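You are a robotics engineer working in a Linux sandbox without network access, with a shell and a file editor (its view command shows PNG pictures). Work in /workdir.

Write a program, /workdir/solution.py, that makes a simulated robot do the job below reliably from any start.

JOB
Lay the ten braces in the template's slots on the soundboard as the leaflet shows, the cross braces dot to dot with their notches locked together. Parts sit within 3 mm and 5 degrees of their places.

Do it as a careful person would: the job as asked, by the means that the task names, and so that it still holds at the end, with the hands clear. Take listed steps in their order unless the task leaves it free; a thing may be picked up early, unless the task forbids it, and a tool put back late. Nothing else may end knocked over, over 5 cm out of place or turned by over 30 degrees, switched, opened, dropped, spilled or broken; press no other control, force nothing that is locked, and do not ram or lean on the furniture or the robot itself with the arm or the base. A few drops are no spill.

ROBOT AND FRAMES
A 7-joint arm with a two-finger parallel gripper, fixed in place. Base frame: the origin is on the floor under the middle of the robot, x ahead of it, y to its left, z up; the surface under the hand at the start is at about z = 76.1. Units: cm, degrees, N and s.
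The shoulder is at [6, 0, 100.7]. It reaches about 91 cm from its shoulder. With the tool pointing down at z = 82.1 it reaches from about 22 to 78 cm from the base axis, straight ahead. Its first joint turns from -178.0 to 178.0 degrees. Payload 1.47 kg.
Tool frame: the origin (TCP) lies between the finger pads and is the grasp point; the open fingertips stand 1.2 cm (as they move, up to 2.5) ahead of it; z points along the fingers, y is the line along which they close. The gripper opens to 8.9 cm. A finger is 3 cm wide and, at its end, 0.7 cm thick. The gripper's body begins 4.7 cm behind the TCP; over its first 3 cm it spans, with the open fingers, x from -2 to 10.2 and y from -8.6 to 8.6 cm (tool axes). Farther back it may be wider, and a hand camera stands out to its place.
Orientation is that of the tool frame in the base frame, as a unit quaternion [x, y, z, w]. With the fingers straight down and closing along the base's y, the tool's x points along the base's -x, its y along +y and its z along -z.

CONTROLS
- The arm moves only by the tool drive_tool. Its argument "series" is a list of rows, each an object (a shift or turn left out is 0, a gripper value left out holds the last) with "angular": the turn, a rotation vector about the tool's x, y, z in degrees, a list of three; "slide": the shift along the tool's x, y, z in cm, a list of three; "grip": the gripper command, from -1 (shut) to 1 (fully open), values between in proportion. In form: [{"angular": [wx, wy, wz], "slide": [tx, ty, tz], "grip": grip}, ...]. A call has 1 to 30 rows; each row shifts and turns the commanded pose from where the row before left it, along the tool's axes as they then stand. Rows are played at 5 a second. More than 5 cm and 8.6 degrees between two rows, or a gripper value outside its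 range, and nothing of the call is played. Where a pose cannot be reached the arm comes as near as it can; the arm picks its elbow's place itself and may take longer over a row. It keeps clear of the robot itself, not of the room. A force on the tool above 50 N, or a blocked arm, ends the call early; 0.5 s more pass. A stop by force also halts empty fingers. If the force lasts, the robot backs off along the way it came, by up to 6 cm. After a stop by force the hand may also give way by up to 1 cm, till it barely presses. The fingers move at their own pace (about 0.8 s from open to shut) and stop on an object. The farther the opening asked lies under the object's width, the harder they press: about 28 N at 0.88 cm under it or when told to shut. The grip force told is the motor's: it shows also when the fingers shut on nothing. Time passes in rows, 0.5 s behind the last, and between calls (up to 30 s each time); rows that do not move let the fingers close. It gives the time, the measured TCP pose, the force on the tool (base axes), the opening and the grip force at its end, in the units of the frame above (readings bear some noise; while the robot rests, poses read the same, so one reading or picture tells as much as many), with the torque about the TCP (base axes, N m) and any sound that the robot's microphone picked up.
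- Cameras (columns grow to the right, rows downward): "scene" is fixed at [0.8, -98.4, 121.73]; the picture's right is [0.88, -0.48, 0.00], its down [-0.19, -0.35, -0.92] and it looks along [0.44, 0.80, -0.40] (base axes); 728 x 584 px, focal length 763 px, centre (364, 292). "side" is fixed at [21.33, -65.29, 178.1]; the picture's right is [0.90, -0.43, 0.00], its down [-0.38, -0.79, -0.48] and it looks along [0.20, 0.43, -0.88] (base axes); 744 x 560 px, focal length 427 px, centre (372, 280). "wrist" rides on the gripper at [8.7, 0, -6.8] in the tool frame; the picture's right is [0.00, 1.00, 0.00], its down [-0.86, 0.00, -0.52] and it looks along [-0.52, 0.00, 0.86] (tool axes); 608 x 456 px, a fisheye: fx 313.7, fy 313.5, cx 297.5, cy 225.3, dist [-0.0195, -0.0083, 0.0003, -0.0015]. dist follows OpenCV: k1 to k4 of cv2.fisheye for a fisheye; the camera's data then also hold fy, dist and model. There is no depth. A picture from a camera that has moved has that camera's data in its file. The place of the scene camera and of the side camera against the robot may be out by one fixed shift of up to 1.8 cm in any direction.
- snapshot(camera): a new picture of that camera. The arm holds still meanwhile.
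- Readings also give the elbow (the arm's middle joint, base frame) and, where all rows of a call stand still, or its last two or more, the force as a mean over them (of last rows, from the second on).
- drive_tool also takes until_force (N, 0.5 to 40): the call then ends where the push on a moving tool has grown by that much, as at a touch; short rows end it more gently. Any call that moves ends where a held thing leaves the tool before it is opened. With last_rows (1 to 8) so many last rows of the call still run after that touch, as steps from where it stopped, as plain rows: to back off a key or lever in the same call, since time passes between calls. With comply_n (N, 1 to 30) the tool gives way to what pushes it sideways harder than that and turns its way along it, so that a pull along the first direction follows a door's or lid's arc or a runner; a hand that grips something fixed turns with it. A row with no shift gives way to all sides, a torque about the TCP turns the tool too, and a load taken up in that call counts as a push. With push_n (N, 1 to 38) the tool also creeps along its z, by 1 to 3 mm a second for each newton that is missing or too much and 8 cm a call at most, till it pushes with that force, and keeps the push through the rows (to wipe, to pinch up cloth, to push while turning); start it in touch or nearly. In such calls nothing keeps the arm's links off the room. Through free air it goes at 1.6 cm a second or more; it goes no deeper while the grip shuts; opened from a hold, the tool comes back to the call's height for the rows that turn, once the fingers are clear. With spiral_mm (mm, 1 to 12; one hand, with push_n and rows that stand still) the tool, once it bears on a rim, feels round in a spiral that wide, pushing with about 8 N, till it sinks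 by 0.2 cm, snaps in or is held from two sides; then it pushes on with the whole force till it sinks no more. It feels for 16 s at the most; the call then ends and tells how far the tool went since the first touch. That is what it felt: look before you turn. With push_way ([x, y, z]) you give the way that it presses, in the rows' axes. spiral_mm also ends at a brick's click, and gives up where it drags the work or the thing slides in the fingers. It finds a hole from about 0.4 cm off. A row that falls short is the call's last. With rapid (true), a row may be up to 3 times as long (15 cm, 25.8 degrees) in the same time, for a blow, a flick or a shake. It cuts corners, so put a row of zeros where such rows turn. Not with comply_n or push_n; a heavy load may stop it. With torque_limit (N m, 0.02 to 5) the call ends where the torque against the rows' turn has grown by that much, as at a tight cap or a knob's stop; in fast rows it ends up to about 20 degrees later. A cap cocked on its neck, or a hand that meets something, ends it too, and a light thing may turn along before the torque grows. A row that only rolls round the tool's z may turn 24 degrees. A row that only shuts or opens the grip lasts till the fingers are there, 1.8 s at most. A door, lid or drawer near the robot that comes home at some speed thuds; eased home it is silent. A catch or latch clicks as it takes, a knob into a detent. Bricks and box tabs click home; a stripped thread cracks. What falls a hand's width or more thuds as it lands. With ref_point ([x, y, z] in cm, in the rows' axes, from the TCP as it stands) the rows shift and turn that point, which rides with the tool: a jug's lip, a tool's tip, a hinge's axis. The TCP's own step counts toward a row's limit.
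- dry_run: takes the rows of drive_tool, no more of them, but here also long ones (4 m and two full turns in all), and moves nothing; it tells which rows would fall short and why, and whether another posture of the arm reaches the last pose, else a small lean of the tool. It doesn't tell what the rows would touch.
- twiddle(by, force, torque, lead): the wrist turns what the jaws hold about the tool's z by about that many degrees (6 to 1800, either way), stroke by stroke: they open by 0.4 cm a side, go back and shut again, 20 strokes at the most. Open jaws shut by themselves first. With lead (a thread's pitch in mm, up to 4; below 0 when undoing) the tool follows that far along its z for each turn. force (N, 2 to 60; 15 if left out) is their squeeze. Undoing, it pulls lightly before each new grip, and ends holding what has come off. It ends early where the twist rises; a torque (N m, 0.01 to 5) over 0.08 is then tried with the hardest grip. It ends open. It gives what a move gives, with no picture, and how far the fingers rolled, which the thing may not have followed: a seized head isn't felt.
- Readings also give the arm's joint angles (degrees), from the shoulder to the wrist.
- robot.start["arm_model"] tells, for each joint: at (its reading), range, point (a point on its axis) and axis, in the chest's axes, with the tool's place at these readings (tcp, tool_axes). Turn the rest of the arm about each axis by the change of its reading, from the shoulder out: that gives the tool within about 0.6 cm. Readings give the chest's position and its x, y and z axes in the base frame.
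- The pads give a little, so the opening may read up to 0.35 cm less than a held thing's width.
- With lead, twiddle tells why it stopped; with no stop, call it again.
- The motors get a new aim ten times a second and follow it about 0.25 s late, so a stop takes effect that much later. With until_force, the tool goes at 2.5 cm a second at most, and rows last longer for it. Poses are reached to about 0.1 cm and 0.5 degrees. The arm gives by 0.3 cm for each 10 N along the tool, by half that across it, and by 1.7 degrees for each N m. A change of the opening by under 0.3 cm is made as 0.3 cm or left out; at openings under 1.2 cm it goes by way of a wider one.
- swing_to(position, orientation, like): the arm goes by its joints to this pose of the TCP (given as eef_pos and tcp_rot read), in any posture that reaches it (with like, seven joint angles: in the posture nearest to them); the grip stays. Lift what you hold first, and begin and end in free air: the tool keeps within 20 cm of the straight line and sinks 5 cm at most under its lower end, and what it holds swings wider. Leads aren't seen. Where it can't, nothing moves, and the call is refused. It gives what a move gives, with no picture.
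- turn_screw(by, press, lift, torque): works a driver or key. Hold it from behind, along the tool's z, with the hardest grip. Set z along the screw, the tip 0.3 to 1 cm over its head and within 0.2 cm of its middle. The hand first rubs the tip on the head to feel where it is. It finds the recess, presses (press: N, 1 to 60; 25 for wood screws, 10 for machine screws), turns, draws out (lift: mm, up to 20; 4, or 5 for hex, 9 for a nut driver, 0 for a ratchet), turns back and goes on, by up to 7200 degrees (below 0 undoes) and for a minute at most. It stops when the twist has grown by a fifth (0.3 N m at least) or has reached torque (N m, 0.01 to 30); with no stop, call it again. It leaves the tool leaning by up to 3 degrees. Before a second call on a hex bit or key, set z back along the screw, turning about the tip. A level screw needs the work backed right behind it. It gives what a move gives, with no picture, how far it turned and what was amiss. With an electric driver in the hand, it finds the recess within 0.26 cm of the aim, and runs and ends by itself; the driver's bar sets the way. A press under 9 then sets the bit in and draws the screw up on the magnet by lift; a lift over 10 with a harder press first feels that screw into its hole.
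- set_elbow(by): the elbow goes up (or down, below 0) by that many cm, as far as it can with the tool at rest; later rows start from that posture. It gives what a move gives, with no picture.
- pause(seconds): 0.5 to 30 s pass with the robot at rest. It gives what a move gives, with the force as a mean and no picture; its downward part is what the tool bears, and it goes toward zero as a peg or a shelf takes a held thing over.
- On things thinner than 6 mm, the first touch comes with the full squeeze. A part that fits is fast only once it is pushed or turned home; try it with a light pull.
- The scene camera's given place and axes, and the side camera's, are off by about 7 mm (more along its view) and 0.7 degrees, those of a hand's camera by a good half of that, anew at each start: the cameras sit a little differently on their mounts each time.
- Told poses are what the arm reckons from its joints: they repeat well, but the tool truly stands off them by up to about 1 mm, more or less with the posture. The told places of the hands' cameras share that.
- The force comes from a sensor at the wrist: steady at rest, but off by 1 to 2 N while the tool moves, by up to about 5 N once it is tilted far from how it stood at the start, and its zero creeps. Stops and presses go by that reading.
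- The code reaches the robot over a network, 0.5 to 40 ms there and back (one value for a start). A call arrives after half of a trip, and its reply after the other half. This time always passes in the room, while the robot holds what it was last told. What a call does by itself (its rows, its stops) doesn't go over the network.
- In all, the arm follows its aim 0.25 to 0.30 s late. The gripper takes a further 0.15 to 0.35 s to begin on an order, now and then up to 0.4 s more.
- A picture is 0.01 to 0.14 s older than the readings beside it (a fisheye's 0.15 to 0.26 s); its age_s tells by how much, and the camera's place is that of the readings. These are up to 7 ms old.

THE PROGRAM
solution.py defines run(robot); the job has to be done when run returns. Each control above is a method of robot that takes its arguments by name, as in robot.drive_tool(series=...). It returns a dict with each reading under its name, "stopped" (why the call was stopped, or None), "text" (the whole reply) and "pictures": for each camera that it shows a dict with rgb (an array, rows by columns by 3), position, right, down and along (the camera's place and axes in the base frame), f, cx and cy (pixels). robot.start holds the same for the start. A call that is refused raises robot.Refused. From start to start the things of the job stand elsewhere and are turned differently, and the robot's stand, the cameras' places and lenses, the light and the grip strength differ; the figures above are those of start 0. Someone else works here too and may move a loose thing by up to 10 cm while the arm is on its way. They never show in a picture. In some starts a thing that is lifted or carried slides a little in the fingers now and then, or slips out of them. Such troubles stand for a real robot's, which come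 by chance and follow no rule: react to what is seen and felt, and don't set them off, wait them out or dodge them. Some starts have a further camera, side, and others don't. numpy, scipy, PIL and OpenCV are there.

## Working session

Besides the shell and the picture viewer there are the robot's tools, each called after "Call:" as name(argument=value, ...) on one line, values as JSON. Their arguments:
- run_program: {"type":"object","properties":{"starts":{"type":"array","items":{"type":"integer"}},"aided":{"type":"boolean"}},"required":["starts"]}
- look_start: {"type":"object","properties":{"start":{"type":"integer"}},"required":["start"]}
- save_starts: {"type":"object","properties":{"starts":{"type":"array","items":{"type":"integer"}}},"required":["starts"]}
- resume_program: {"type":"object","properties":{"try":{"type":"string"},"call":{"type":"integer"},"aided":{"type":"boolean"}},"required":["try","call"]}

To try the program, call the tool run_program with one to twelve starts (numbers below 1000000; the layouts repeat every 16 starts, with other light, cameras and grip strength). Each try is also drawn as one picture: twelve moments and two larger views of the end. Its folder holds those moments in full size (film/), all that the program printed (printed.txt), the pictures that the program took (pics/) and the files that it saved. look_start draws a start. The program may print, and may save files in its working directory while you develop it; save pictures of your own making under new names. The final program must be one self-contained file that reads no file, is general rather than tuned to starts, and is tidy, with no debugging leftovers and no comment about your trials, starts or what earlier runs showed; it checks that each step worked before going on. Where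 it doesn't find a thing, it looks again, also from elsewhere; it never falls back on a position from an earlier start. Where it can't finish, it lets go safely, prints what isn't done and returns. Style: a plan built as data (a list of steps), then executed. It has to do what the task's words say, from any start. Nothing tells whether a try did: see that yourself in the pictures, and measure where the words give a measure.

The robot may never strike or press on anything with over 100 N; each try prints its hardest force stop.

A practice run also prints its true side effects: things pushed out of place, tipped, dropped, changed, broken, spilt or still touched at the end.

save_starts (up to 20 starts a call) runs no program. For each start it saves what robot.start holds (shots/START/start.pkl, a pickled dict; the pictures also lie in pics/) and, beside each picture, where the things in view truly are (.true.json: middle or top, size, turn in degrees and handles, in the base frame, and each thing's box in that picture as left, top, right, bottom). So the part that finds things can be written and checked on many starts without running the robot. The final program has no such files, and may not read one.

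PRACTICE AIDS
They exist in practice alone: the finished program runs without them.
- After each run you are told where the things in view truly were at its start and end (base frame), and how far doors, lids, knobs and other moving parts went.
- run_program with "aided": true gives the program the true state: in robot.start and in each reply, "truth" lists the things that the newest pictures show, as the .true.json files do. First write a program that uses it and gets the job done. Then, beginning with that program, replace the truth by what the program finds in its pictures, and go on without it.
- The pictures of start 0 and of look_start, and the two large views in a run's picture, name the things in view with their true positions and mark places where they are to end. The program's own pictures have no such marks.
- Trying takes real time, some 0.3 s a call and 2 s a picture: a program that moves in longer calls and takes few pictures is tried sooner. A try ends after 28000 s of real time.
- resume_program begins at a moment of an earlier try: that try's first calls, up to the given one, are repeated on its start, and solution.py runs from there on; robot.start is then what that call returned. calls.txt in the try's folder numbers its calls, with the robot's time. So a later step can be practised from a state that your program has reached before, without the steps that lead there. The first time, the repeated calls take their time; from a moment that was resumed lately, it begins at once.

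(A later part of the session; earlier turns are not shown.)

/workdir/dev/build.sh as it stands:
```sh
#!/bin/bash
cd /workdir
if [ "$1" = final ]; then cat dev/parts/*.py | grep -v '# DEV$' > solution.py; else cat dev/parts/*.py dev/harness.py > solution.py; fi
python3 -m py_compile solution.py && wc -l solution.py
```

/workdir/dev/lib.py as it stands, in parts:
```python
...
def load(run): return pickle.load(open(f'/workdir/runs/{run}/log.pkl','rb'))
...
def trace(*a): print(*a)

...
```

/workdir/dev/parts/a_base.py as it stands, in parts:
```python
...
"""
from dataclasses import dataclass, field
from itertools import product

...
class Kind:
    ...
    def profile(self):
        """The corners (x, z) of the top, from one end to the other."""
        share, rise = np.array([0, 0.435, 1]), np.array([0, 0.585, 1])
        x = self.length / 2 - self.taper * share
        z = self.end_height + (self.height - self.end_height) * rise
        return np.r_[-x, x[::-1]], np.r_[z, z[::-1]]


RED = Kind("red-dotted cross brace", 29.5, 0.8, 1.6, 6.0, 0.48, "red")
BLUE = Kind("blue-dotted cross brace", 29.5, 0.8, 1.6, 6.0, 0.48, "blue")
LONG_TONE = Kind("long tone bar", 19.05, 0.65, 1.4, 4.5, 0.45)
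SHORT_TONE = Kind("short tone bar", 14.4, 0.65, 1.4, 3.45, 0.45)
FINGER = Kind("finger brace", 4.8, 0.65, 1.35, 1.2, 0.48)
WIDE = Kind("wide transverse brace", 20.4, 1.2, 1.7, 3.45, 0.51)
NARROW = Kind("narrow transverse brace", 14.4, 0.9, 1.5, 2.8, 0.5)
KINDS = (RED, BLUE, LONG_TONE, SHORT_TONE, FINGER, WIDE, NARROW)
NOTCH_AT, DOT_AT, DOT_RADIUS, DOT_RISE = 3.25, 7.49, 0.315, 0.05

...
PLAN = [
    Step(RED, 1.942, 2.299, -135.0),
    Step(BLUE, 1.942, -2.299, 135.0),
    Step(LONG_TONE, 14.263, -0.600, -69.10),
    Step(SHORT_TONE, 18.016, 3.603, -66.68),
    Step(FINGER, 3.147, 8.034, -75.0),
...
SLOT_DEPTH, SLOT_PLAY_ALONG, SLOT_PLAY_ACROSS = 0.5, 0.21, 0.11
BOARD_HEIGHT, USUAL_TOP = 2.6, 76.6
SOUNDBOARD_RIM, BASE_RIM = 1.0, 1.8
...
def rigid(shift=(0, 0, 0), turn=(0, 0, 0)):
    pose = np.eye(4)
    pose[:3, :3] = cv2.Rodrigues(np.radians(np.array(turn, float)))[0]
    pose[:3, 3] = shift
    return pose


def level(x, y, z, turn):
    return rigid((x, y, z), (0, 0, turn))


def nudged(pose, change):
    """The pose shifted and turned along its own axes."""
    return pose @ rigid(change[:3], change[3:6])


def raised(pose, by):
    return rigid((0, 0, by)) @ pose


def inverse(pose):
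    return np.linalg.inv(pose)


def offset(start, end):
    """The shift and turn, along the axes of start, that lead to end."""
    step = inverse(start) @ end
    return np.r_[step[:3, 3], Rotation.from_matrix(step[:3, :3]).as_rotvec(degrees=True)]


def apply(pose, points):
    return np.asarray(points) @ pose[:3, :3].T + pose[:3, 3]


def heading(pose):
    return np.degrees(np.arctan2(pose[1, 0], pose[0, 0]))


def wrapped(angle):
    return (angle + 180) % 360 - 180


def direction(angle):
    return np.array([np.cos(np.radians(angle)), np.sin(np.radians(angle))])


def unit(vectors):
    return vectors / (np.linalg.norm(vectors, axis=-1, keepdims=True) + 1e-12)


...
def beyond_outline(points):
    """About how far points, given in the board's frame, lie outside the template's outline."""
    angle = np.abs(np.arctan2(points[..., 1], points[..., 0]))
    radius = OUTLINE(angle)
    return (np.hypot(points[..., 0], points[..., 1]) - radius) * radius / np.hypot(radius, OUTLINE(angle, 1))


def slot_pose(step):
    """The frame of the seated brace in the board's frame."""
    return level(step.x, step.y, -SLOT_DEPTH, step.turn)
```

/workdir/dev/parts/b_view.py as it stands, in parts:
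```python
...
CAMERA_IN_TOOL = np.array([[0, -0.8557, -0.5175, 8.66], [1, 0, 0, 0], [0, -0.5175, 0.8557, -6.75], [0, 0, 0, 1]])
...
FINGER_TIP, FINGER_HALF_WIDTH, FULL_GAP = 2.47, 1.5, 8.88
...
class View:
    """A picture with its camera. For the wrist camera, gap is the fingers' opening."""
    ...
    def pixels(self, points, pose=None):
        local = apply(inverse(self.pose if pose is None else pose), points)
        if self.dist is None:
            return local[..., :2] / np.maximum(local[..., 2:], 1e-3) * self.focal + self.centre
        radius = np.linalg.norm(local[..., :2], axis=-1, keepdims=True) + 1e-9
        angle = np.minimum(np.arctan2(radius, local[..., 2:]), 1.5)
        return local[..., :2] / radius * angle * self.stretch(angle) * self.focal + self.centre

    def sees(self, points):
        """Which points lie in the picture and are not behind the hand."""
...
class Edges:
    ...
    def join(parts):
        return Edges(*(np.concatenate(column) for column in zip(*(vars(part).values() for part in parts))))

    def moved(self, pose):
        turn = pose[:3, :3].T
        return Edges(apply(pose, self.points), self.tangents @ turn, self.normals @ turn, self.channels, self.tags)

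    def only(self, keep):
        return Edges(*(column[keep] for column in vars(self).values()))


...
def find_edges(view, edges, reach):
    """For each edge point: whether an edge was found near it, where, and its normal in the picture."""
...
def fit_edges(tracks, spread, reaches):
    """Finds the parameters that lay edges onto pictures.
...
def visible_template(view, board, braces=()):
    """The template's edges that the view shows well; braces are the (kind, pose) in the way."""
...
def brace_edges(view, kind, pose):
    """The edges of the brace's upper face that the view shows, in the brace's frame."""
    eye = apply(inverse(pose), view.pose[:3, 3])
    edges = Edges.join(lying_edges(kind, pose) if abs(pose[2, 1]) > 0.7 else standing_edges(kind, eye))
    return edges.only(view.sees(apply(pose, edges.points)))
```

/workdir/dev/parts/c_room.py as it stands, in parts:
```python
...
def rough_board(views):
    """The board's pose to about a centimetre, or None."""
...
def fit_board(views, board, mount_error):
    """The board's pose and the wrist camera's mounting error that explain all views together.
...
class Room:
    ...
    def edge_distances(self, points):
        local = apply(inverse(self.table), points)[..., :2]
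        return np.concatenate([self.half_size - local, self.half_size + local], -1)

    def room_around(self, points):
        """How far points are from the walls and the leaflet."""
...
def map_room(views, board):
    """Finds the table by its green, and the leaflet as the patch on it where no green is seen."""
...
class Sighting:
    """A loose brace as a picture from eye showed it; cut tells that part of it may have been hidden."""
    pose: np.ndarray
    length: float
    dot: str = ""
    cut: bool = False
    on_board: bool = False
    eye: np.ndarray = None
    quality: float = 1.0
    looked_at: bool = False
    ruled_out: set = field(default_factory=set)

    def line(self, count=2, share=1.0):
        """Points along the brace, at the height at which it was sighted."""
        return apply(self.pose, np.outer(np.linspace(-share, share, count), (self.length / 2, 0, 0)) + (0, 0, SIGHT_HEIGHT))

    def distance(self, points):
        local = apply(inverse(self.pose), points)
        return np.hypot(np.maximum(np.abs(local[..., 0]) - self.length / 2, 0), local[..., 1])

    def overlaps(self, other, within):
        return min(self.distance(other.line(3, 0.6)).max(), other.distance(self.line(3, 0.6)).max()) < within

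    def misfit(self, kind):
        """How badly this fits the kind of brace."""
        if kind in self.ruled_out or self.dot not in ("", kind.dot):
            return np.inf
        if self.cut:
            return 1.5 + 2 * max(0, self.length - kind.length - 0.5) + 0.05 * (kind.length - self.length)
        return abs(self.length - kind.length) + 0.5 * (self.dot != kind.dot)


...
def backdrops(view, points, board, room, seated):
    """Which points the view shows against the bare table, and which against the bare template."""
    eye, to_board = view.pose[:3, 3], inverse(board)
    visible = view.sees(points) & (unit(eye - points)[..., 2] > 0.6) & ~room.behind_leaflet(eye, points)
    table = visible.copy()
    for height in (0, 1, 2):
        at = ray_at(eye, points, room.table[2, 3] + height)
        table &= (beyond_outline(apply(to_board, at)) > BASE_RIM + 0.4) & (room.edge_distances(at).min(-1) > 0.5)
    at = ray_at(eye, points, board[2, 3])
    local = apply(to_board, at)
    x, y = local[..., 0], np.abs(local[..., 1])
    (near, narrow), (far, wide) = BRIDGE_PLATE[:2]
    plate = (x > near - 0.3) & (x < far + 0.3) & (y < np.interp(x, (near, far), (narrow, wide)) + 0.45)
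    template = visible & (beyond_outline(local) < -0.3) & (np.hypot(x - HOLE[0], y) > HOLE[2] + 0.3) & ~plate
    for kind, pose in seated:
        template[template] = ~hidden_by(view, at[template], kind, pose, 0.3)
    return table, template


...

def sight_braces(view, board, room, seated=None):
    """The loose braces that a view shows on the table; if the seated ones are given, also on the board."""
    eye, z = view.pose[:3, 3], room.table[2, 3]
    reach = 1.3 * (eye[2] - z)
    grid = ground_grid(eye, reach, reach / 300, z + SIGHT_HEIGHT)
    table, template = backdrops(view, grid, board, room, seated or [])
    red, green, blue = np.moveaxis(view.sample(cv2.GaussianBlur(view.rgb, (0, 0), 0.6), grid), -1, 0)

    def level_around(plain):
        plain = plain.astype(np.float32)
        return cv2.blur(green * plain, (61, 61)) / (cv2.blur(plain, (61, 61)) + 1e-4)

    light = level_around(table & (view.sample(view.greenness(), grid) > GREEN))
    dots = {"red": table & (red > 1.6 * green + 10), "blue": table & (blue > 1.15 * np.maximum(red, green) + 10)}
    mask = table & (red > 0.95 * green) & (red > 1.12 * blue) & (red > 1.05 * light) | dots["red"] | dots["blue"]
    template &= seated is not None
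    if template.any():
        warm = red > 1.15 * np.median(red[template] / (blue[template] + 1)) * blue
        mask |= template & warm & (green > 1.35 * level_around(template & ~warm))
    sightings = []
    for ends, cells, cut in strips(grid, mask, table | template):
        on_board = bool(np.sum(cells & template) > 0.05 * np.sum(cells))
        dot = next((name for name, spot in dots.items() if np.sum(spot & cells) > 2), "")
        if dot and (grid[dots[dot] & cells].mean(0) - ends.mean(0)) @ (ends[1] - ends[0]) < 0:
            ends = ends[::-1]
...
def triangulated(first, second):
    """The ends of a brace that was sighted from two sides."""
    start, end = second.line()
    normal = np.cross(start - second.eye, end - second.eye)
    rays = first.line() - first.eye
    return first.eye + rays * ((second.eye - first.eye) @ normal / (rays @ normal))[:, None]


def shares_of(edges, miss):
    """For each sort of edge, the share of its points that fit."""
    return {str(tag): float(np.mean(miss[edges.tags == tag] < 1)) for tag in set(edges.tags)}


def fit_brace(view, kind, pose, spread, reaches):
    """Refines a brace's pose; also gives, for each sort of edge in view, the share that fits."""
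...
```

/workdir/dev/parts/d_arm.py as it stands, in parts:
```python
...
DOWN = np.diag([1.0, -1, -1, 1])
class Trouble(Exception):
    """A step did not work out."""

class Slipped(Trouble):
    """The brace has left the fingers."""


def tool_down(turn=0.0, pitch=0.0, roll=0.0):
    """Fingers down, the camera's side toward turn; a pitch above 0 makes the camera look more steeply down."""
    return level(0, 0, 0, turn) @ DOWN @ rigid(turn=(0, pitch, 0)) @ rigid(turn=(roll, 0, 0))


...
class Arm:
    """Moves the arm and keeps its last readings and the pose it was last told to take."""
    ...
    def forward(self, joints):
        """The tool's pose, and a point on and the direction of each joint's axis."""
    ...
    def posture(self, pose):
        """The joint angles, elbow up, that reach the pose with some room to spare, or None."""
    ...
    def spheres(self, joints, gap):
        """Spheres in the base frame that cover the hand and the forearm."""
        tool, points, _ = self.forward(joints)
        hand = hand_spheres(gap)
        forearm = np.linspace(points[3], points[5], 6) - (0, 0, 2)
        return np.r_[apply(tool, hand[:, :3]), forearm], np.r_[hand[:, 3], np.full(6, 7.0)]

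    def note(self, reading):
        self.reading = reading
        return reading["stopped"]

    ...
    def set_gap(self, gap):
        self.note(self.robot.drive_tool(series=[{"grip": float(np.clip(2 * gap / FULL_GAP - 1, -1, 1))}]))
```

```bash
cd /workdir; python3 - <<'E'
p='dev/parts/c_room.py'; s=open(p).read()
s=s.replace("(room.edge_distances(at).min(-1) > 0.5)","(room.edge_distances(at).min(-1) > 1.2)")
s=s.replace('''def sight_braces(view, board, room, seated=None):
    """The loose braces that a view shows on the table; if the seated ones are given, also on the board."""''','''def sight_braces(view, board, room, seated):
    """The loose braces that a view shows on the table and on the board."""''')
s=s.replace("seated or [])","seated)").replace("    template &= seated is not None\n","")
s=s.replace('''    looked_at: bool = False
    ruled_out: set = field(default_factory=set)
''','''    looked_at: bool = False
    failures: Counter = field(default_factory=Counter)
''')
s=s.replace('''        """How badly this fits the kind of brace."""
        if kind in self.ruled_out or self.dot not in ("", kind.dot):
            return np.inf
        if self.cut:
            return 1.5 + 2 * max(0, self.length - kind.length - 0.5) + 0.05 * (kind.length - self.length)
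        return abs(self.length - kind.length) + 0.5 * (self.dot != kind.dot)
''','''        """How badly this fits the kind of brace; under 1 it is worth a try."""
        if self.failures[kind] > 2 or self.dot not in ("", kind.dot) or self.cut and not self.looked_at:
            return np.inf
        missing = kind.length - self.length
        if self.cut:
            return 0.7 + max(0.5 * missing / kind.length, -0.2 * missing)
        return abs(missing) / (1.2 + 0.04 * kind.length) + 0.3 * (self.dot != kind.dot)
''')
s+='''def identify(view, kind, guesses):
    """The pose of a brace of this kind that stands or lies as one of the guesses says, or None."""
    for guess in guesses:
        standing = guess[2, 2] > 0.7
        spread = (1, 1, 0.03, 0.01, 0.01, 5) if standing else (1, 0.03, 1, 0.01, 5, 0.01)
        pose, shares = fit_brace(view, kind, guess, spread, (12, 7, 4, 2, 2))
        trace("  identify", kind.name, standing, pose[:3, 3], round(heading(pose), 2), shares)  # DEV
        marks = [shares[tag] > 0.5 for tag in ("front", "back", "dot") if tag in shares]
        if shares.get("side", 0) > 0.7 and shares.get("taper", 1) > 0.6 and marks and all(marks):
            return pose
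    return None


def traced_edges(view, kind, pose):
    """The brace's edges that the view shows, each moved to just where it shows it."""
    edges = brace_edges(view, kind, pose)
    found, at, across = find_edges(view, edges.moved(pose), 2.5)
    here, outward = (np.sum((view.pixels(apply(pose, edges.points + step * edges.normals)) - at) * across, 1)
                     for step in (0, 0.01))
    edges.points = edges.points + (0.01 * here / (here - outward))[:, None] * edges.normals
    return edges.only(found)


'''
open(p,'w').write(s)
p='dev/parts/a_base.py'; s=open(p).read()
s=s.replace("from dataclasses import dataclass, field\n","from collections import Counter\nfrom dataclasses import dataclass, field, replace\n")
s=s.replace('''        return np.r_[-x, x[::-1]], np.r_[z, z[::-1]]
''','''        return np.r_[-x, x[::-1]], np.r_[z, z[::-1]]

    def on_its_side(self):
        """The shape that the fingers meet when the brace lies on its side."""
        return replace(self, width=self.height, height=self.width, dot="")
''')
s=s.replace("KINDS = (RED, BLUE, LONG_TONE, SHORT_TONE, FINGER, WIDE, NARROW)\n","")
open(p,'w').write(s)
E
cat > dev/parts/e_job.py <<'E'
# ---------------------------------------------------------------- the job

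CARRY_HEIGHT = 2.4
TOUCH = 3.0


@dataclass
class Grasp:
    """A way to take a brace: the tool's pose, and how the brace then sits in the hand."""
    tool: np.ndarray
    in_hand: np.ndarray
    fit_to_lay: bool
    cost: float


def grasp_at(kind, brace, along, turn, pitch, roll):
    upright = kind.height > kind.width
    tilt = np.abs(np.sin(np.radians([pitch, roll])))
    in_hand_tip = (0.65 if upright and abs(pitch) < 7 else 0.3 if upright else 0.12) + FINGER_HALF_WIDTH * tilt[0]
    tip = in_hand_tip + kind.width / 2 * tilt[1] + (abs(pitch) >= 7 or not upright) * tilt[1]
    hand = tool_down(turn, pitch) @ rigid((0, 0, -FINGER_TIP))
    tool = brace @ rigid((along, 0, tip), (roll, 0, 0)) @ hand
    in_hand = inverse(rigid((along, 0, tip - kind.width / 2 * tilt[1])) @ hand)
    if not upright:
        return Grasp(tool, in_hand, False, 0.5 * abs(along) + 0.2 * abs(pitch) + 2 * abs(roll))
    mark = apply(inverse(CAMERA_IN_TOOL) @ in_hand, (DOT_AT if kind.dot else kind.length / 2, 0, 0.5))
    fit_to_lay = turn == 0 and abs(pitch) < 7 and -mark[1] / mark[2] < 0.76 and abs(along) < 3.1
    if kind is BLUE:
        fit_to_lay &= along < NOTCH_AT - 2.6
    best_along = {NARROW: 2.2, WIDE: 1.2, LONG_TONE: 1.2}.get(kind, 0)
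    cost = 4 * (not fit_to_lay) + 0.3 * abs(along - best_along) + 0.1 * abs(pitch) + 0.08 * abs(roll)
    return Grasp(tool, in_hand, fit_to_lay, cost)


def approach_gap(kind):
    return kind.width + 1.1


def backed_off(tool, by):
    return nudged(tool, (0, 0, -by, 0, 0, 0))


def toppling(kind, way):
    """The frame of a brace that lies on its side, in the frame of the shape that it then has."""
    return rigid((0, way * kind.height / 2, kind.width / 2), (90 * way, 0, 0))


class Job:
    def __init__(self, robot):
        self.robot, self.arm = robot, Arm(robot)
        self.mount_error = np.zeros(6)
        self.board = self.room = None
        self.sightings = []
        self.seated = {}
        self.held = self.in_hand = self.marks = None
        self.lost_at = None

    # ------------------------------------------------------------ moving

    def clearance(self, joints, gap):
        """The least room between the arm, with what it holds, and the walls or the leaflet."""
        if self.room is None:
            return np.inf
        centres, radii = self.arm.spheres(joints, gap)
        room = np.min(self.room.room_around(centres) - radii)
        if self.held:
            room = min(room, self.room.room_around(self.held_points(self.arm.forward(joints)[0])).min())
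        return room

    def held_points(self, tool):
        return apply(tool @ self.in_hand, np.outer(np.linspace(-0.5, 0.5, 9), (self.held.length, 0, 0)))

    def headroom(self, joints):
        """How high the fingers, and what they hold, are over the tallest brace on the board."""
        tool = self.arm.forward(joints)[0]
        lowest = apply(tool, [(0, 0, FINGER_TIP)])
        if self.held:
            lowest = np.r_[lowest, self.held_points(tool)]
        return lowest[:, 2].min() - (USUAL_TOP if self.board is None else self.board[2, 3]) - 1.2

    def least_margin(self, stops):
        """How near the arm comes to anything on its way through these postures, if that is under 2 cm."""
        return min(min(self.clearance(joints, self.arm.gap), 2.5 * self.headroom(joints), 2.0)
                   for first, second in zip(stops, stops[1:])
                   for joints in np.linspace(first, second, 3 + int(np.abs(second - first).max() / 5)))

    def route(self, goal):
        """Postures that lead to the goal clear of the room."""
        start = self.arm.joints

        def routes():
            yield [goal]
            middle = self.arm.forward((start + goal) / 2)[0]
            for by in (2, 5):
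                yield [self.arm.posture(raised(middle, by)), goal]
            height = max(self.arm.forward(joints)[0][2, 3] for joints in (start, goal))
            free = self.arm.bearing(self.board[:, 3]) if self.board is not None else start[0]
            for radius, by in product((44, 34), (2, 10)):
                folded = self.arm.posture(level(*(self.arm.base + (radius, 0)), height + by, 0) @ DOWN)
                if folded is None:
                    continue
                first, last, *turning = (np.r_[bearing, folded[1:6], roll] for bearing, roll in (
                    (start[0], start[6]), (goal[0], goal[6]), (free, start[6]), (free, goal[6])))
                yield from ([(first + last) / 2, goal], [first, goal], [last, goal], [first, last, goal],
                            [turning[0], turning[1], goal], [first, *turning, last, goal])

        wanted = min(self.least_margin([joints, joints]) for joints in (start, goal)) - 0.3
        best = (-np.inf, None)
        for route in routes():
            if all(joints is not None for joints in route):
                best = max(best, (self.least_margin([start, *route]), route), key=lambda pair: pair[0])
                if best[0] >= wanted:
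                    break
        if best[0] < min(wanted, 0):
            raise Trouble("there is no free way for the arm")
        return best[1]

    def check(self, stopped, since):
        """Passes on why a move was stopped, unless the brace has slipped out since the tool was at that pose."""
        if self.held and self.arm.gap < 0.35:
            back = since[:3, 3] - self.arm.pose[:3, 3]
            self.held, self.lost_at = None, self.arm.pose[:3, 3] + unit(back) * min(8, np.linalg.norm(back))
            raise Trouble("it slipped out of the fingers")
        return stopped

    def move(self, *poses, **how):
        since = self.arm.pose
        return self.check(self.arm.move(*poses, **how), since)

    def swing(self, joints, pose=None):
        since = self.arm.pose
        stopped = self.check(self.arm.swing(self.arm.forward(joints)[0] if pose is None else pose, joints), since)
        if stopped:
            raise Trouble(f"the arm was stopped on its way: {stopped}")

    def settle(self):
        self.check(self.arm.note(self.robot.pause(seconds=0.5)), self.arm.pose)

    def rise(self, height=CARRY_HEIGHT):
        """Lifts the hand, and what it holds, to at least this height over the template."""
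        missing = height - 1.2 - self.headroom(self.arm.joints)
        if missing > 0.3:
            up = raised(self.arm.aim, missing)
            self.move(up if self.arm.posture(up) is not None else backed_off(self.arm.aim, missing))

    def travel(self, pose):
        goal = self.arm.posture(pose)
        if goal is None:
            raise Trouble("it is out of reach")
        self.rise()
        for joints in self.route(goal):
            self.swing(joints, pose if joints is goal else None)
        self.settle()

    # ------------------------------------------------------------ looking

    def look(self):
        return View(self.robot.snapshot(camera="wrist")["pictures"]["wrist"], self.arm.gap, self.mount_error)

    def look_at(self, point, distance):
        """A view of the point from a pose that is reachable and clear of the room, or None."""
        bearing, options = self.arm.bearing(point), []
        for turn, pitch, roll in product((0, 45, -45, 90, -90), (30, 15, 45, 60, 0), (0, 20, -20)):
            tool = tool_down(bearing + turn, pitch, roll)
            tool[:3, 3] = point - apply(tool @ CAMERA_IN_TOOL, (0, 0, distance))
            options.append((abs(turn) / 6 + abs(pitch - 30) + abs(roll), len(options), tool))
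        for _, _, tool in sorted(options):
            joints = self.arm.posture(tool)
            if joints is not None and self.clearance(joints, FULL_GAP) > 3 and self.headroom(joints) > 3:
                self.travel(tool)
                self.arm.open_wide()
                return self.look()
        return None

    def views_over(self, board):
        """Views of the whole board from several sides, one after another."""
        bearing = self.arm.bearing(board[:, 3])
        for turn, pitch, height, inward in ((0, 28, 24, -1), (0, 0, 20, -4), (100, 12, 21, 2), (-100, 12, 21, 2)):
            self.travel(rigid((*(board[:2, 3] - inward * direction(bearing)), USUAL_TOP + height))
                        @ tool_down(bearing + turn, pitch))
            yield self.look()

    def find_board(self):
        """Finds the board, and from several sides of it how the wrist camera sits on the hand."""
        pictures = self.robot.start["pictures"]
        views = [View(pictures["wrist"], self.arm.gap)]
        fixed = [View(picture) for name, picture in pictures.items() if name != "wrist"]
        self.arm.open_wide()

        def guesses():
            yield rough_board(views[:1])
            yield rough_board(views[:1] + fixed)
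            for turn in (0, -40, 40, -80, 80):
                bearing = wrapped(self.arm.bearing(views[0].tool[:, 3]) + turn)
                self.travel(rigid((*(self.arm.base + 32 * direction(bearing)), USUAL_TOP + 32)) @ tool_down(bearing, 30))
                yield rough_board([self.look()])

        for guess in guesses():
            over, share = [], 0
            for view in [] if guess is None else self.views_over(guess):
                guess = guess if over else rough_board([view])
                if guess is None:
                    break
                over.append(view)
                guess, self.mount_error, share = fit_board(over, guess, self.mount_error)
                trace("board", guess[:3, 3], heading(guess), self.mount_error, share)  # DEV
            if share > 0.55:
                self.board = guess
                for view in views + over:
                    view.pose = nudged(view.told, self.mount_error)
                return views + over
            self.mount_error = np.zeros(6)
        raise Trouble("the template was not found")

    def survey(self, views):
        """Maps the table round the board and notes the braces on it."""
        for x, y in ((0, -16), (36, -6), (-36, -6)):
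            self.room = map_room(views, self.board)
            for share in (1, 0.8, 0.6, 0.4):
                view = self.look_at(apply(self.board, (share * x, share * y, -BOARD_HEIGHT)), 42)
                if view:
                    views.append(view)
                    break
        self.room = map_room(views, self.board)
        trace("room", self.room.table[:3, 3], heading(self.room.table), self.room.half_size, self.room.open_side, self.room.leaflet is not None and (self.room.leaflet[:3, 3], heading(self.room.leaflet)))  # DEV
        for view in views:
            self.note_braces(view)

    def note_braces(self, view):
        """Brings the list of loose braces up to date with what the view shows."""
        seated = self.braces_on_board(self.board)
        fresh, kept = sight_braces(view, self.board, self.room, seated), []
        for old in self.sightings:
            same = [new for new in fresh if new.overlaps(old, 2.5 if new.on_board or old.on_board else 1.3)]
            if not same:
                if np.logical_or(*backdrops(view, old.line(9, 0.8), self.board, self.room, seated)).mean() < 0.8:
                    kept.append(old)
            elif all(new.quality < old.quality and (new.cut or np.abs(offset(old.pose, new.pose)[:2]).max() < 1)
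                     for new in same):
                fresh = [new for new in fresh if new not in same]
                kept.append(old)
            else:
                for new in same:
                    new.failures |= old.failures
                    new.looked_at |= old.looked_at
        self.sightings = kept + fresh
        trace("sightings", " ".join(f"({s.pose[0, 3]:.1f},{s.pose[1, 3]:.1f},{heading(s.pose):.0f} L{s.length:.1f}{s.dot[:1]}{'c' * s.cut}{'B' * s.on_board})" for s in self.sightings))  # DEV

    def scan(self, point, distance):
        view = self.look_at(np.r_[point[:2], self.room.table[2, 3]], distance)
        if view:
            self.note_braces(view)

    def inspect(self, sighting):
        sighting.looked_at, sighting.quality = True, 0
        self.scan(sighting.pose[:, 3], 32)

    def candidates(self, kind):
        """The sightings that may be a brace of this kind, the first choice first."""
        here = self.arm.pose[:3, 3]
        return sorted((seen for seen in self.sightings if seen.misfit(kind) < 1),
                      key=lambda seen: (not seen.on_board, max(seen.misfit(kind), 0.5) + 0.002 * seen.distance(here)))

    def search(self, kind):
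        """Looks over the table and the board till all loose braces of this kind are known."""
        wanted = sum(step.kind is kind and step not in self.seated for step in PLAN)
        near = self.arm.pose[:3, 3] if self.lost_at is None else self.lost_at
        if self.lost_at is not None:
            self.scan(self.lost_at, 36)
            self.lost_at = None
        x, y = (np.linspace(12 - half, half - 12, 1 + int(half / 13)) for half in self.room.half_size)
        places = sorted((apply(self.room.table, (*place, 0)) for place in product(x, y)),
                        key=lambda place: np.linalg.norm(place - near))
        places = [place for place in places if np.linalg.norm(place[:2] - self.arm.base) < 88]
        for _ in range(2 * len(places)):
            partial = [seen for seen in self.sightings if seen.cut and not seen.looked_at
                       and seen.length < kind.length + 1 and seen.dot in ("", kind.dot)]
            if len(self.candidates(kind)) >= wanted or not places:
                break
            if partial:
                self.inspect(min(partial, key=lambda seen: seen.distance(near)))
            else:
                self.scan(places.pop(0), 36)

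    # ------------------------------------------------------------ taking a brace

    def finger_room(self, kind, tool, own):
        """How much room the opened fingers have from the board and the other braces."""
        across = approach_gap(kind) / 2 + 0.8
        points = apply(tool, [(x, y, FINGER_TIP) for x in (-1.5, 0, 1.5) for y in (-across, across)])
        others = [other for other in self.sightings if other is not own]
        lowest = points[:, 2].min() - self.board[2, 3]
        rooms = [np.inf]
        if lowest < -0.6:
            rooms.append(beyond_outline(apply(inverse(self.board), points)).min() - BASE_RIM)
        elif lowest < 1.2:
            others += [Sighting(pose, seated.length) for seated, pose in self.braces_on_board(self.board)]
        return min(rooms + [other.distance(points).min() - 0.5 for other in others])

    def plan_grasp(self, kind, brace, own=None, tilts=(0, 6, -6, 12, -12, 18, -18, 23, -23)):
        flat = kind.length / 2 - kind.taper
        alongs = [along for along in (0, 0.6, 1.2, 2.2, 3, 4.5, 6, 7.5) if along <= flat - 0.6]
        alongs += [-along for along in alongs if along]
        if kind is RED:
            alongs = [along for along in alongs if abs(along - NOTCH_AT) > 1.5]
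        sides = [(brace, 0), (brace, 180) if kind.dot else (brace @ level(0, 0, 0, 180), 0)]
        grasps = [grasp_at(kind, pose, along, turn, pitch, roll)
                  for (pose, turn), along, pitch, roll in product(sides, alongs, tilts, tilts)
                  if abs(roll) <= 18 and np.hypot(pitch, roll) < 26]
        best = None
        for grasp in sorted(grasps, key=lambda grasp: grasp.cost):
            if best and grasp.cost >= best.cost:
                break
            postures = [self.arm.posture(grasp.tool)]
            if postures[0] is None:
                continue
            postures.append(self.arm.posture(backed_off(grasp.tool, 10)))
            if postures[1] is None:
                continue
            room = min(self.clearance(joints, approach_gap(kind)) for joints in postures)
            fingers = self.finger_room(kind, grasp.tool, own)
            grasp.cost += (2 * max(0, 2 - room) + 6 * max(0, 0.6 - fingers) + 20 * (fingers < 0) + 100 * (room < 0.3)
                           + 0.05 * max(0, abs(postures[0][6]) - 135) + 0.002 * abs(postures[0][6]))
            if best is None or grasp.cost < best.cost:
                best = grasp
        return best if best and best.cost < 100 else None

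    def approach(self, shape, pose, sighting):
        """Brings the hand to 10 cm over a good grasp of the shape, which it gives."""
        grasp = self.plan_grasp(shape, pose, sighting)
        if grasp is None:
            raise Trouble("the hand cannot get at it")
        trace("grasp", round(grasp.cost, 2), grasp.fit_to_lay, offset(DOWN, grasp.in_hand), offset(grasp.tool @ grasp.in_hand, pose)[3:], self.arm.posture(grasp.tool))  # DEV
        change = np.abs(offset(self.arm.aim, backed_off(grasp.tool, 10)))
        if change[:3].max() > 3.5 or change[3:].max() > 15:
            self.travel(backed_off(grasp.tool, 10))
        return grasp

    def grip(self, shape, grasp):
        """Goes down to the grasp and shuts the fingers; tells whether they hold something."""
        upright = shape.height > shape.width
        if upright:
            blocked = self.move(backed_off(grasp.tool, 2), grasp.tool, step=0.4, force=5)
        else:
            blocked = self.move(backed_off(grasp.tool, 2.2), step=0.5, force=5)
            if not blocked and self.move(backed_off(grasp.tool, -0.3), step=0.15, force=TOUCH):
                self.move(backed_off(self.arm.aim, 0.12))
        if not blocked:
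            self.arm.set_gap(0)
        trace("closed", blocked, self.arm.gap, offset(grasp.tool, self.arm.pose), self.arm.reading["ft_force"])  # DEV
        if blocked or self.arm.gap < 0.45:
            self.move(backed_off(grasp.tool, 10))
            return False
        x, _, z = offset(grasp.tool, self.arm.pose)[:3]
        self.held, self.in_hand, self.marks = shape, inverse(rigid((x, 0, z))) @ grasp.in_hand, None
        return True

    def lift(self, sighting):
        self.sightings.remove(sighting)
        self.move(backed_off(self.arm.aim, 1), step=0.5)
        self.rise()

    def let_go(self):
        self.held = None
        self.arm.set_gap(max(1.35, self.arm.gap + 0.6))
        self.move(backed_off(self.arm.aim, 1.8), step=0.5)

    def note_marks(self, view):
        """Notes just how the brace looks in the hand, while it still stands on the table."""
        pose, shares = fit_brace(view, self.held, view.tool @ self.in_hand, (0.2, 0.1, 0.02, 0.01, 0.05, 0.4), (5, 3, 2, 2))
        trace("held", offset(view.tool @ self.in_hand, pose), shares)  # DEV
        self.in_hand, self.marks = inverse(view.tool) @ pose, traced_edges(view, self.held, pose)

    def measure_held(self, view):
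        """Notes whether, and how, the brace has slid in the fingers."""
        pose = view.tool @ self.in_hand
        marks = self.marks.only(view.sees(apply(pose, self.marks.points)))

        def fit(spread, reaches):
            change, miss = fit_edges([(view, marks, lambda values: nudged(pose, values))], spread, reaches)
            return sum(shares_of(marks, miss).values()), change, shares_of(marks, miss)

        score, change, shares = fit([0.002] * 6, (2,))
        trace("  same", round(score, 2), shares)  # DEV
        for reaches in ((3, 2), (8, 4, 2), (16, 8, 4, 2), (32, 16, 8, 4, 2)):
            if min(shares.values()) < 0.7:
                slid = fit((0.6, 0.02, 0.3, 0.01, 4, 0.1), reaches)
                trace("  slid", round(slid[0], 2), *slid[1:])  # DEV
                if slid[0] > score + 0.5:
                    score, change, shares = slid
        self.in_hand = nudged(self.in_hand, change)

    def take(self, kind, sighting):
        """Picks up the sighted brace if it stands or lies on the table; tells whether it can be laid like this."""
        self.approach(kind, sighting.pose, sighting)
        self.arm.set_gap(approach_gap(kind) + 1.5)
        slack = (kind.length - sighting.length) / 2
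        places = [nudged(sighting.pose, (shift, 0, 0, 0, 0, 0)) for shift in ((slack, -slack) if slack > 0.4 else (0,))]
        guesses = [place @ level(0, 0, 0, turn) for turn in ((0, 180) if kind.dot else (0,)) for place in places]
        brace = identify(self.look(), kind, guesses + [place @ toppling(kind, way) for place in places for way in (1, -1)])
        if brace is None:
            return False
        upright = brace[2, 2] > 0.7
        shape = kind if upright else kind.on_its_side()
        to_shape = np.eye(4) if upright else inverse(toppling(kind, np.sign(brace[2, 1])))
        sighting.pose, sighting.length, sighting.cut = brace @ to_shape, kind.length, False
        grasp = self.approach(shape, sighting.pose, sighting)
        self.arm.set_gap(approach_gap(shape))
        if self.move(backed_off(grasp.tool, 6), backed_off(grasp.tool, 2.5)):
            raise Trouble("the hand did not get to it")
        again = identify(self.look(), kind, [brace])
        if again is None:
            self.move(backed_off(grasp.tool, 10))
            return False
        grasp.tool = again @ inverse(brace) @ grasp.tool
        if not self.grip(shape, grasp):
            return False
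        if abs(self.arm.gap - shape.width) > 0.12:
            self.let_go()
            return False
        if upright:
            self.note_marks(self.look())
        top_side = np.sign(grasp.tool[:3, 1] @ brace[:3, 2])
        self.lift(sighting)
        if not upright and abs(self.in_hand[0, 3]) < 0.8 and abs(self.in_hand[2, 0]) < 0.12:
            self.stand_up(kind, top_side)
        return grasp.fit_to_lay

    def take_fallen(self, kind, sighting):
        """Picks up a brace that rests on other things; two views tell how it runs."""
        seen = []
        for side in (8, -8):
            view = self.look_at(apply(sighting.pose, (0, side, 0)), 27)
            same = [new for new in (sight_braces(view, self.board, self.room, self.braces_on_board(self.board))
                                    if view else []) if new.overlaps(sighting, 3)]
            if not same:
                return
            seen.append(max(same, key=lambda new: new.length))
        start, end = triangulated(*sorted(seen, key=lambda new: -new.length))
        x, y, z = unit(end - start)
        middle = (start + end) / 2
        middle[2] = max(middle[2] - 0.65, self.room.table[2, 3])
        pose = level(*middle, np.degrees(np.arctan2(y, x))) @ rigid(turn=(0, -np.degrees(np.arcsin(z)), 0))
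        trace("fallen", start, end)  # DEV
        shape = kind.on_its_side()
        grasp = self.approach(shape, pose, sighting)
        self.arm.set_gap(approach_gap(shape))
        self.move(backed_off(grasp.tool, 4))
        if self.grip(shape, grasp):
            self.lift(sighting)

    def stand_up(self, kind, top_side):
        """Turns upright a brace that is held by its foot and its top.

        The hand turns till it points upward with the foot on the lower finger. When the fingers
        open a little, the brace tips over onto that finger, and they shut on its sides.
        """
        slope = 14 + np.degrees(np.arctan2(kind.width, 0.9 * kind.height))

        def stops(bearing):
            return [np.array([bearing, 0, 0, 115, 0, wrist, -90 * top_side]) for wrist in (65, 20, -25, -25 - slope)]

        free = [bearing for bearing in self.arm.bearing(self.board[:, 3]) + np.array([-35, 35, -25, 25, 0])
                if self.least_margin(stops(bearing)) >= 2]
        if not free:
            raise Trouble("there is no room to turn it over")
        way = stops(min(free, key=lambda bearing: abs(bearing - self.arm.joints[0])))
        self.travel(self.arm.forward(way[0])[0])
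        for joints in way[1:]:
            self.swing(joints)
        self.settle()
        trace("up", self.arm.pose, self.arm.joints)  # DEV
        self.look()  # DEV
        self.arm.set_gap(np.hypot(kind.width, kind.height) + 0.35)
        self.settle()
        self.look()  # DEV
        self.arm.set_gap(0)
        trace("turned", self.arm.gap)  # DEV
        self.look()  # DEV
        if self.arm.gap < kind.width + 0.15:
            self.in_hand = self.in_hand @ rigid((0, 0, kind.width))
        try:
            self.settle()
        finally:
            for joints in way[-2::-1]:
                self.swing(joints)

    def set_down(self, kind):
        """Puts the held brace on a free place of the table where it is easy to take."""
        here = self.arm.pose @ self.in_hand
        body = np.outer(np.linspace(-0.5, 0.5, 3 + int(kind.length)), (kind.length, 0, 0))
        span = np.arange(-60, 61, 3)
        places = sorted(product(span, span, (0, 30, -30, 60, -60, 90, -90, 135, -135)),
                        key=lambda place: np.hypot(*place[:2]) + abs(place[2]) / 6)
        for x, y, turn in places:
            brace = level(here[0, 3] + x, here[1, 3] + y, self.room.table[2, 3], heading(here) + turn)
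            points = apply(brace, body)
            if (not 30 < np.linalg.norm(brace[:2, 3] - self.arm.base) < 68
                    or self.room.edge_distances(points).min() < 4 or self.room.room_around(points).min() < 4
                    or beyond_outline(apply(inverse(self.board), points)).min() < BASE_RIM + 3
                    or any(other.distance(points).min() < 3.5 for other in self.sightings)):
                continue
            tool = brace @ inverse(self.in_hand)
            postures = [self.arm.posture(raised(tool, by)) for by in (0, BOARD_HEIGHT + CARRY_HEIGHT + 1)]
            if any(joints is None or self.clearance(joints, 2) < 1.5 for joints in postures):
                continue
            grasp = self.plan_grasp(kind, brace, tilts=(0,))
            if grasp and grasp.cost < 1.5:
                break
        else:
            raise Trouble("there is no free place on the table")
        trace("set down", brace[:3, 3], heading(brace))  # DEV
        self.travel(raised(tool, BOARD_HEIGHT + CARRY_HEIGHT + 1))
        if self.marks:
            self.measure_held(self.look())
        tool = brace @ inverse(self.in_hand)
        if not self.move(raised(tool, 2), step=0.5, force=TOUCH):
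            self.move(raised(tool, -1), step=0.15, force=TOUCH)
        trace("set", offset(tool, self.arm.pose))  # DEV
        self.sightings.append(Sighting(brace, kind.length, quality=0))
        self.let_go()

    def fetch(self, kind):
        """Ends with a brace of this kind in the hand, held so that it can be laid."""
        self.search(kind)
        for _ in range(12):
            if not self.candidates(kind):
                self.search(kind)
            if not self.candidates(kind):
                break
            sighting = self.candidates(kind)[0]
            sighting.failures[kind] += 1
            if sighting.on_board or sighting.failures[kind] > 2:
                self.take_fallen(kind, sighting)
            elif self.take(kind, sighting):
                return
            if self.held:
                self.set_down(kind)
            else:
                self.inspect(sighting)
        for sighting in self.sightings:
            del sighting.failures[kind]
        raise Trouble("it was not found, or could not be taken")

    # ------------------------------------------------------------ laying a brace

    def braces_on_board(self, board):
        return [(step.kind, board @ pose) for step, pose in self.seated.items()]

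    def board_as_seen(self, views, others=()):
        """The board's pose as the last of these views, all taken close together, has it."""
        def track(index, view):
            braces = self.braces_on_board(self.board) + list(others)
            if self.held:
                braces.append((self.held, view.tool @ self.in_hand))

            def place(values):
                slack = values[6 + 6 * index:12 + 6 * index] if view is not views[-1] else np.zeros(6)
                return view.pose @ inverse(nudged(view.pose, slack)) @ nudged(self.board, values)
            return view, visible_template(view, self.board, braces), place

        spread = [0.12] * 3 + [0.15] * 3 + ([0.015] * 3 + [0.04] * 3) * (len(views) - 1)
        values, miss = fit_edges([track(index, view) for index, view in enumerate(views)], spread, (5, 3, 2, 1.5))
        trace("board seen", values[:6], len(miss), round(np.mean(miss < 1), 2))  # DEV
        if np.mean(miss < 1) < 0.55:
            raise BoardMoved("the board is no longer where it was")
        return nudged(self.board, values)

    def follow_board(self):
        """Finds the board anew after it has been moved."""
        held, views = self.held, self.views_over(self.board)
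        view = next(views)
        guess = rough_board([view])
        if guess is not None:
            guess, _, share = fit_board([view, next(views)], guess, self.mount_error)
            if share > 0.4:
                self.board = guess

    def seat_of(self, step):
        """Where the brace is to end, in the board's frame; the blue one goes by the red one's notch."""
        seat = slot_pose(step)
        if step.kind is BLUE:
            notch = apply(inverse(seat) @ self.seated[PLAN[0]], (NOTCH_AT, 0, 0))
            seat = seat @ rigid((np.clip(notch[0] - NOTCH_AT, -0.05, 0.05), np.clip(notch[1] / 2, -0.03, 0.03), 0))
        return seat

    def choose_seat(self, step):
        """The seat with the hand turned the easier way, and an offset beside it from which to look."""
        options = []
        asides = [(-5, 0)] if step.kind is FINGER else [(0, 2.2), (0, -2.2)]
        for turn, aside in product([0] if step.kind.dot else [0, 180], asides):
            seat = self.seat_of(step) @ level(0, 0, 0, turn)
            beside = rigid((*aside, SLOT_DEPTH + CARRY_HEIGHT))
            postures = [self.arm.posture(self.board @ pose @ inverse(self.in_hand)) for pose in (seat, seat @ beside)]
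            if all(joints is not None for joints in postures):
                room = min(self.clearance(joints, 2) for joints in postures)
                options.append((max(0, 2 - room) + abs(postures[0][6]) / 180, len(options), seat, beside))
        if not options:
            raise Trouble("its slot is out of reach")
        return min(options)[2:]

    def check_hold(self, view):
        """Measures the held brace and makes sure that the fingertips will clear the template."""
        self.measure_held(view)
        tips = apply(inverse(self.in_hand), [(x, 0, FINGER_TIP) for x in (-FINGER_HALF_WIDTH, FINGER_HALF_WIDTH)])
        if not 0.3 < tips[:, 2].min() < self.held.height - 0.2 or abs(self.in_hand[2, 0]) > 0.25:
            raise Trouble("it has slid too far in the fingers")

    def lay(self, step):
        kind = step.kind
        seat, beside = self.choose_seat(step)
        hover = kind.height / 2 + 1.1 if kind is BLUE else SLOT_DEPTH + 0.4
        self.travel(self.board @ seat @ beside @ inverse(self.in_hand))
        first = self.look()
        self.check_hold(first)
        board = self.board_as_seen([first])

        def over(height, x=0.0, y=0.0):
            return board @ seat @ rigid((x, y, height)) @ inverse(self.in_hand)

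        self.move(over(SLOT_DEPTH + CARRY_HEIGHT), over(hover + 0.8))
        for attempt, (x, y) in enumerate([(0, 0)] * 3 + [(0.1, 0), (-0.1, 0), (0, 0.05), (0, -0.05), (0, 0)]):
            self.move(over(hover, x, y), step=0.5, force=5)
            view = self.look()
            self.check_hold(view)
            board = self.board_as_seen([first, view])
            error = offset(board @ seat, view.tool @ self.in_hand)
            trace("hover error", error, "ends", round(error[1] + np.radians(error[5]) * kind.length / 2, 3), round(error[1] - np.radians(error[5]) * kind.length / 2, 3), "resid", offset(self.arm.aim, view.tool))  # DEV
            if abs(error[0] - x) > 0.1 or abs(error[1] - y) > 0.08:
                continue
            self.move(raised(self.arm.aim, -error[2] - 0.3), step=0.1, force=TOUCH)
            error = offset(board @ seat, self.arm.pose @ self.in_hand)
            trace("DOWN", kind.name, attempt, error, self.arm.reading["ft_force"], self.arm.reading["wrist_torque"])  # DEV
            if error[2] < 0.22:
                break
            self.look()  # DEV
            self.move(raised(self.arm.aim, 0.8), nudged(over(hover + 0.5), (0.4, 0.4, 0, 0, 0, 1.5)))
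        else:
            raise Trouble("it did not go into its slot")
        self.let_go()
        self.move(backed_off(self.arm.aim, 3.2))
        view = self.look()
        board = self.board_as_seen([view], [(kind, board @ seat)])
        pose, shares = fit_brace(view, kind, board @ seat, (0.3, 0.3, 0.03, 0.01, 0.05, 1), (5, 3, 2, 2))
        trace("seated", offset(board @ seat, pose), shares)  # DEV
        if shares["side"] < 0.6 or np.abs(offset(board @ seat, pose)[:2]).max() > 0.3:
            self.lost_at = pose[:3, 3]
            raise Trouble("it did not stay in its slot")
        self.seated[step] = inverse(board) @ pose

    def do(self, step):
        """Fetches and lays the step's brace, anew after any trouble; tells whether it is seated."""
        for _ in range(6):
            try:
                if self.held:
                    self.set_down(step.kind)
                self.fetch(step.kind)
                self.lay(step)
                return True
            except BoardMoved:
                self.follow_board()
            except Trouble as trouble:
                print(f"The {step.kind.name}: {trouble}.")
                trace("TROUBLE", trouble)  # DEV
        return False

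    def verify(self):
        """Looks at the board from several sides and forgets each brace that is not down in its slot."""
        self.arm.open_wide()
        views = list(self.views_over(self.board))
        boards = [self.board_as_seen([view]) for view in views]
        for step, pose in list(self.seated.items()):
            def track(view, board):
                return view, brace_edges(view, step.kind, board @ pose), lambda values: nudged(board @ pose, values)

            tracks = [track(view, board) for view, board in zip(views, boards)]
            change, miss = fit_edges(tracks, (0.3, 0.3, 0.3, 0.01, 2, 1), (6, 3, 2))
            ends = apply(inverse(slot_pose(step)) @ nudged(pose, change), [(side * step.kind.length / 2, 0, 0) for side in (1, -1)])
            trace("verify", step.kind.name, change, ends.ravel(), len(miss), round(np.mean(miss < 1), 2))  # DEV


def run(robot):
    job = Job(robot)
    job.survey(job.find_board())
    for step in PLAN:
        trace("=====", step.kind.name, job.arm.reading["time_s"])  # DEV
        if not job.do(step):
            break
    job.verify()
E
python3 - <<'E'
p='/workdir/dev/parts/d_arm.py'; s=open(p).read()
s=s.replace('''class Slipped(Trouble):
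    """The brace has left the fingers."""''','''class BoardMoved(Trouble):
    """The template does not show where it was last seen."""''')
s=s.rstrip('\n')+'''

    def open_wide(self):
        if self.gap < FULL_GAP - 0.5:
            self.set_gap(FULL_GAP)


'''
open(p,'w').write(s)
E
dev/build.sh; cat > /tmp/t.py <<'E'
exec(open('/workdir/dev/lib.py').read())
class R: start=load('010_start0')[0][2]
a=Arm(R)
for ts in (1,-1):
  for w in (65,20,-25,-66):
    t,p,_=a.forward(np.array([0,0,0,115,0,w,-90*ts])); print(ts,w,t[:3,3],'y',t[:3,1],'z',t[:3,2],p[5])
E
python3 /tmp/t.py
```

```text
1604 solution.py
1 65 [53.196  0.007 97.871] y [ 1. -0.  0.] z [ 0.  0. -1.] [ 45.586   0.004 122.555]
1 20 [ 68.421   0.005 110.482] y [ 0.707 -0.     0.707] z [ 0.707 -0.    -0.707] [ 45.586   0.004 122.555]
1 -25 [ 70.27    0.003 130.165] y [-0. -0.  1.] z [ 1. -0.  0.] [ 45.586   0.004 122.555]
1 -66 [ 59.222   0.002 144.493] y [-0.656 -0.     0.755] z [ 0.755 -0.     0.656] [ 45.586   0.004 122.555]
-1 65 [53.193  0.007 97.871] y [-1.  0. -0.] z [ 0.  0. -1.] [ 45.586   0.004 122.555]
-1 20 [ 68.419   0.005 110.48 ] y [-0.707  0.    -0.707] z [ 0.707 -0.    -0.707] [ 45.586   0.004 122.555]
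-1 -25 [ 70.27    0.003 130.162] y [ 0.  0. -1.] z [ 1. -0.  0.] [ 45.586   0.004 122.555]
-1 -66 [ 59.224   0.002 144.491] y [ 0.656  0.    -0.755] z [ 0.755 -0.     0.656] [ 45.586   0.004 122.555]
```

```bash
cd /workdir; cat > dev/build.sh <<'E'
#!/bin/bash
cd /workdir
if [ "$1" = final ]; then cat dev/parts/*.py | grep -v '# DEV$' > solution.py; else cat dev/parts/*.py $1 dev/harness.py > solution.py; fi
python3 -m py_compile solution.py && wc -l solution.py
E
cat > dev/x_tip.py <<'E'

def tip_over(job, kind, way):
    job.fetch(kind)
    here = job.arm.pose @ job.in_hand
    brace = level(here[0, 3], here[1, 3], job.room.table[2, 3] + 1.0, heading(here)) @ rigid(turn=(way * 38, 0, 0))
    job.move(raised(brace @ inverse(job.in_hand), 2), brace @ inverse(job.in_hand))
    job.held = None
    job.arm.set_gap(4.5)
    job.lost_at = here[:3, 3]
    job.move(raised(job.arm.aim, 5))

def run(robot):
    job = Job(robot)
    job.survey(job.find_board())
    for step, way in ((PLAN[3], 1), (PLAN[4], -1)):
        trace("=====", step.kind.name, job.arm.reading["time_s"])
        tip_over(job, step.kind, way)
        job.search(step.kind)
        job.sightings = [s for s in job.sightings if s.misfit(step.kind) > 1 or s is job.candidates(step.kind)[0]]
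        job.search = lambda kind: None
        job.do(step)
        del job.search
E
dev/build.sh dev/x_tip.py
```

```text
1626 solution.py
```

Call:
run_program(starts=[0], aided=true)

```text
start 0: the program ran to its end; ended at 770 s after 570 calls; force stops 0; side effects: none; picture: runs/011_start0/film.png
truly, at the start (base frame, cm): red-dotted cross brace middle [46.1, 29.1, 74.8], turned -7.0 degrees; blue-dotted cross brace middle [37.8, 22.1, 74.8], turned 10.0 degrees; long tone bar middle [45.5, 45.5, 74.7], turned 54.0 degrees; short tone bar middle [57.5, -46.6, 74.7], turned -170.0 degrees; wide transverse brace middle [35.1, -35.6, 74.8], turned -7.0 degrees; narrow transverse brace middle [70.9, -33.5, 74.7], turned 26.0 degrees; finger brace middle [40.3, -56.9, 74.7], turned 50.0 degrees; finger brace middle [25.9, -41.3, 74.7], turned 145.0 degrees; finger brace middle [39.9, -50.9, 74.7], turned 95.0 degrees; finger brace middle [30.3, -30.3, 74.7], turned -36.0 degrees; leaflet middle [75.8, 1.8, 87.3], turned -77.0 degrees
truly, at the end (base frame, cm): red-dotted cross brace middle [46.1, 29.1, 74.8], turned -7.0 degrees; blue-dotted cross brace middle [37.8, 22.1, 74.8], turned 10.0 degrees; long tone bar middle [45.5, 45.5, 74.7], turned 54.0 degrees; short tone bar middle [33.5, -30.8, 74.3], turned -3.0 degrees; wide transverse brace middle [35.0, -36.0, 74.8], turned -4.0 degrees; narrow transverse brace middle [70.9, -33.5, 74.7], turned 26.0 degrees; finger brace middle [33.5, -3.0, 76.8], turned 15.0 degrees; finger brace middle [60.3, -61.7, 74.3], turned 13.0 degrees; finger brace middle [38.4, -56.8, 74.3], turned 50.0 degrees; finger brace middle [29.7, -27.5, 74.7], turned 2.0 degrees; leaflet middle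 [75.8, 1.8, 87.3], turned -77.0 degrees
The short tone bar: it slipped out of the fingers.
The short tone bar: it was not found, or could not be taken.
The short tone bar: it was not found, or could not be taken.
The short tone bar: it was not found, or could not be taken.
The short tone bar: it was not found, or could not be taken.
The short tone bar: it was not found, or could not be taken.
The finger brace: it was not found, or could not be taken.
The finger brace: it slipped out of the fingers.
The finger brace: it slipped out of the fingers.
```

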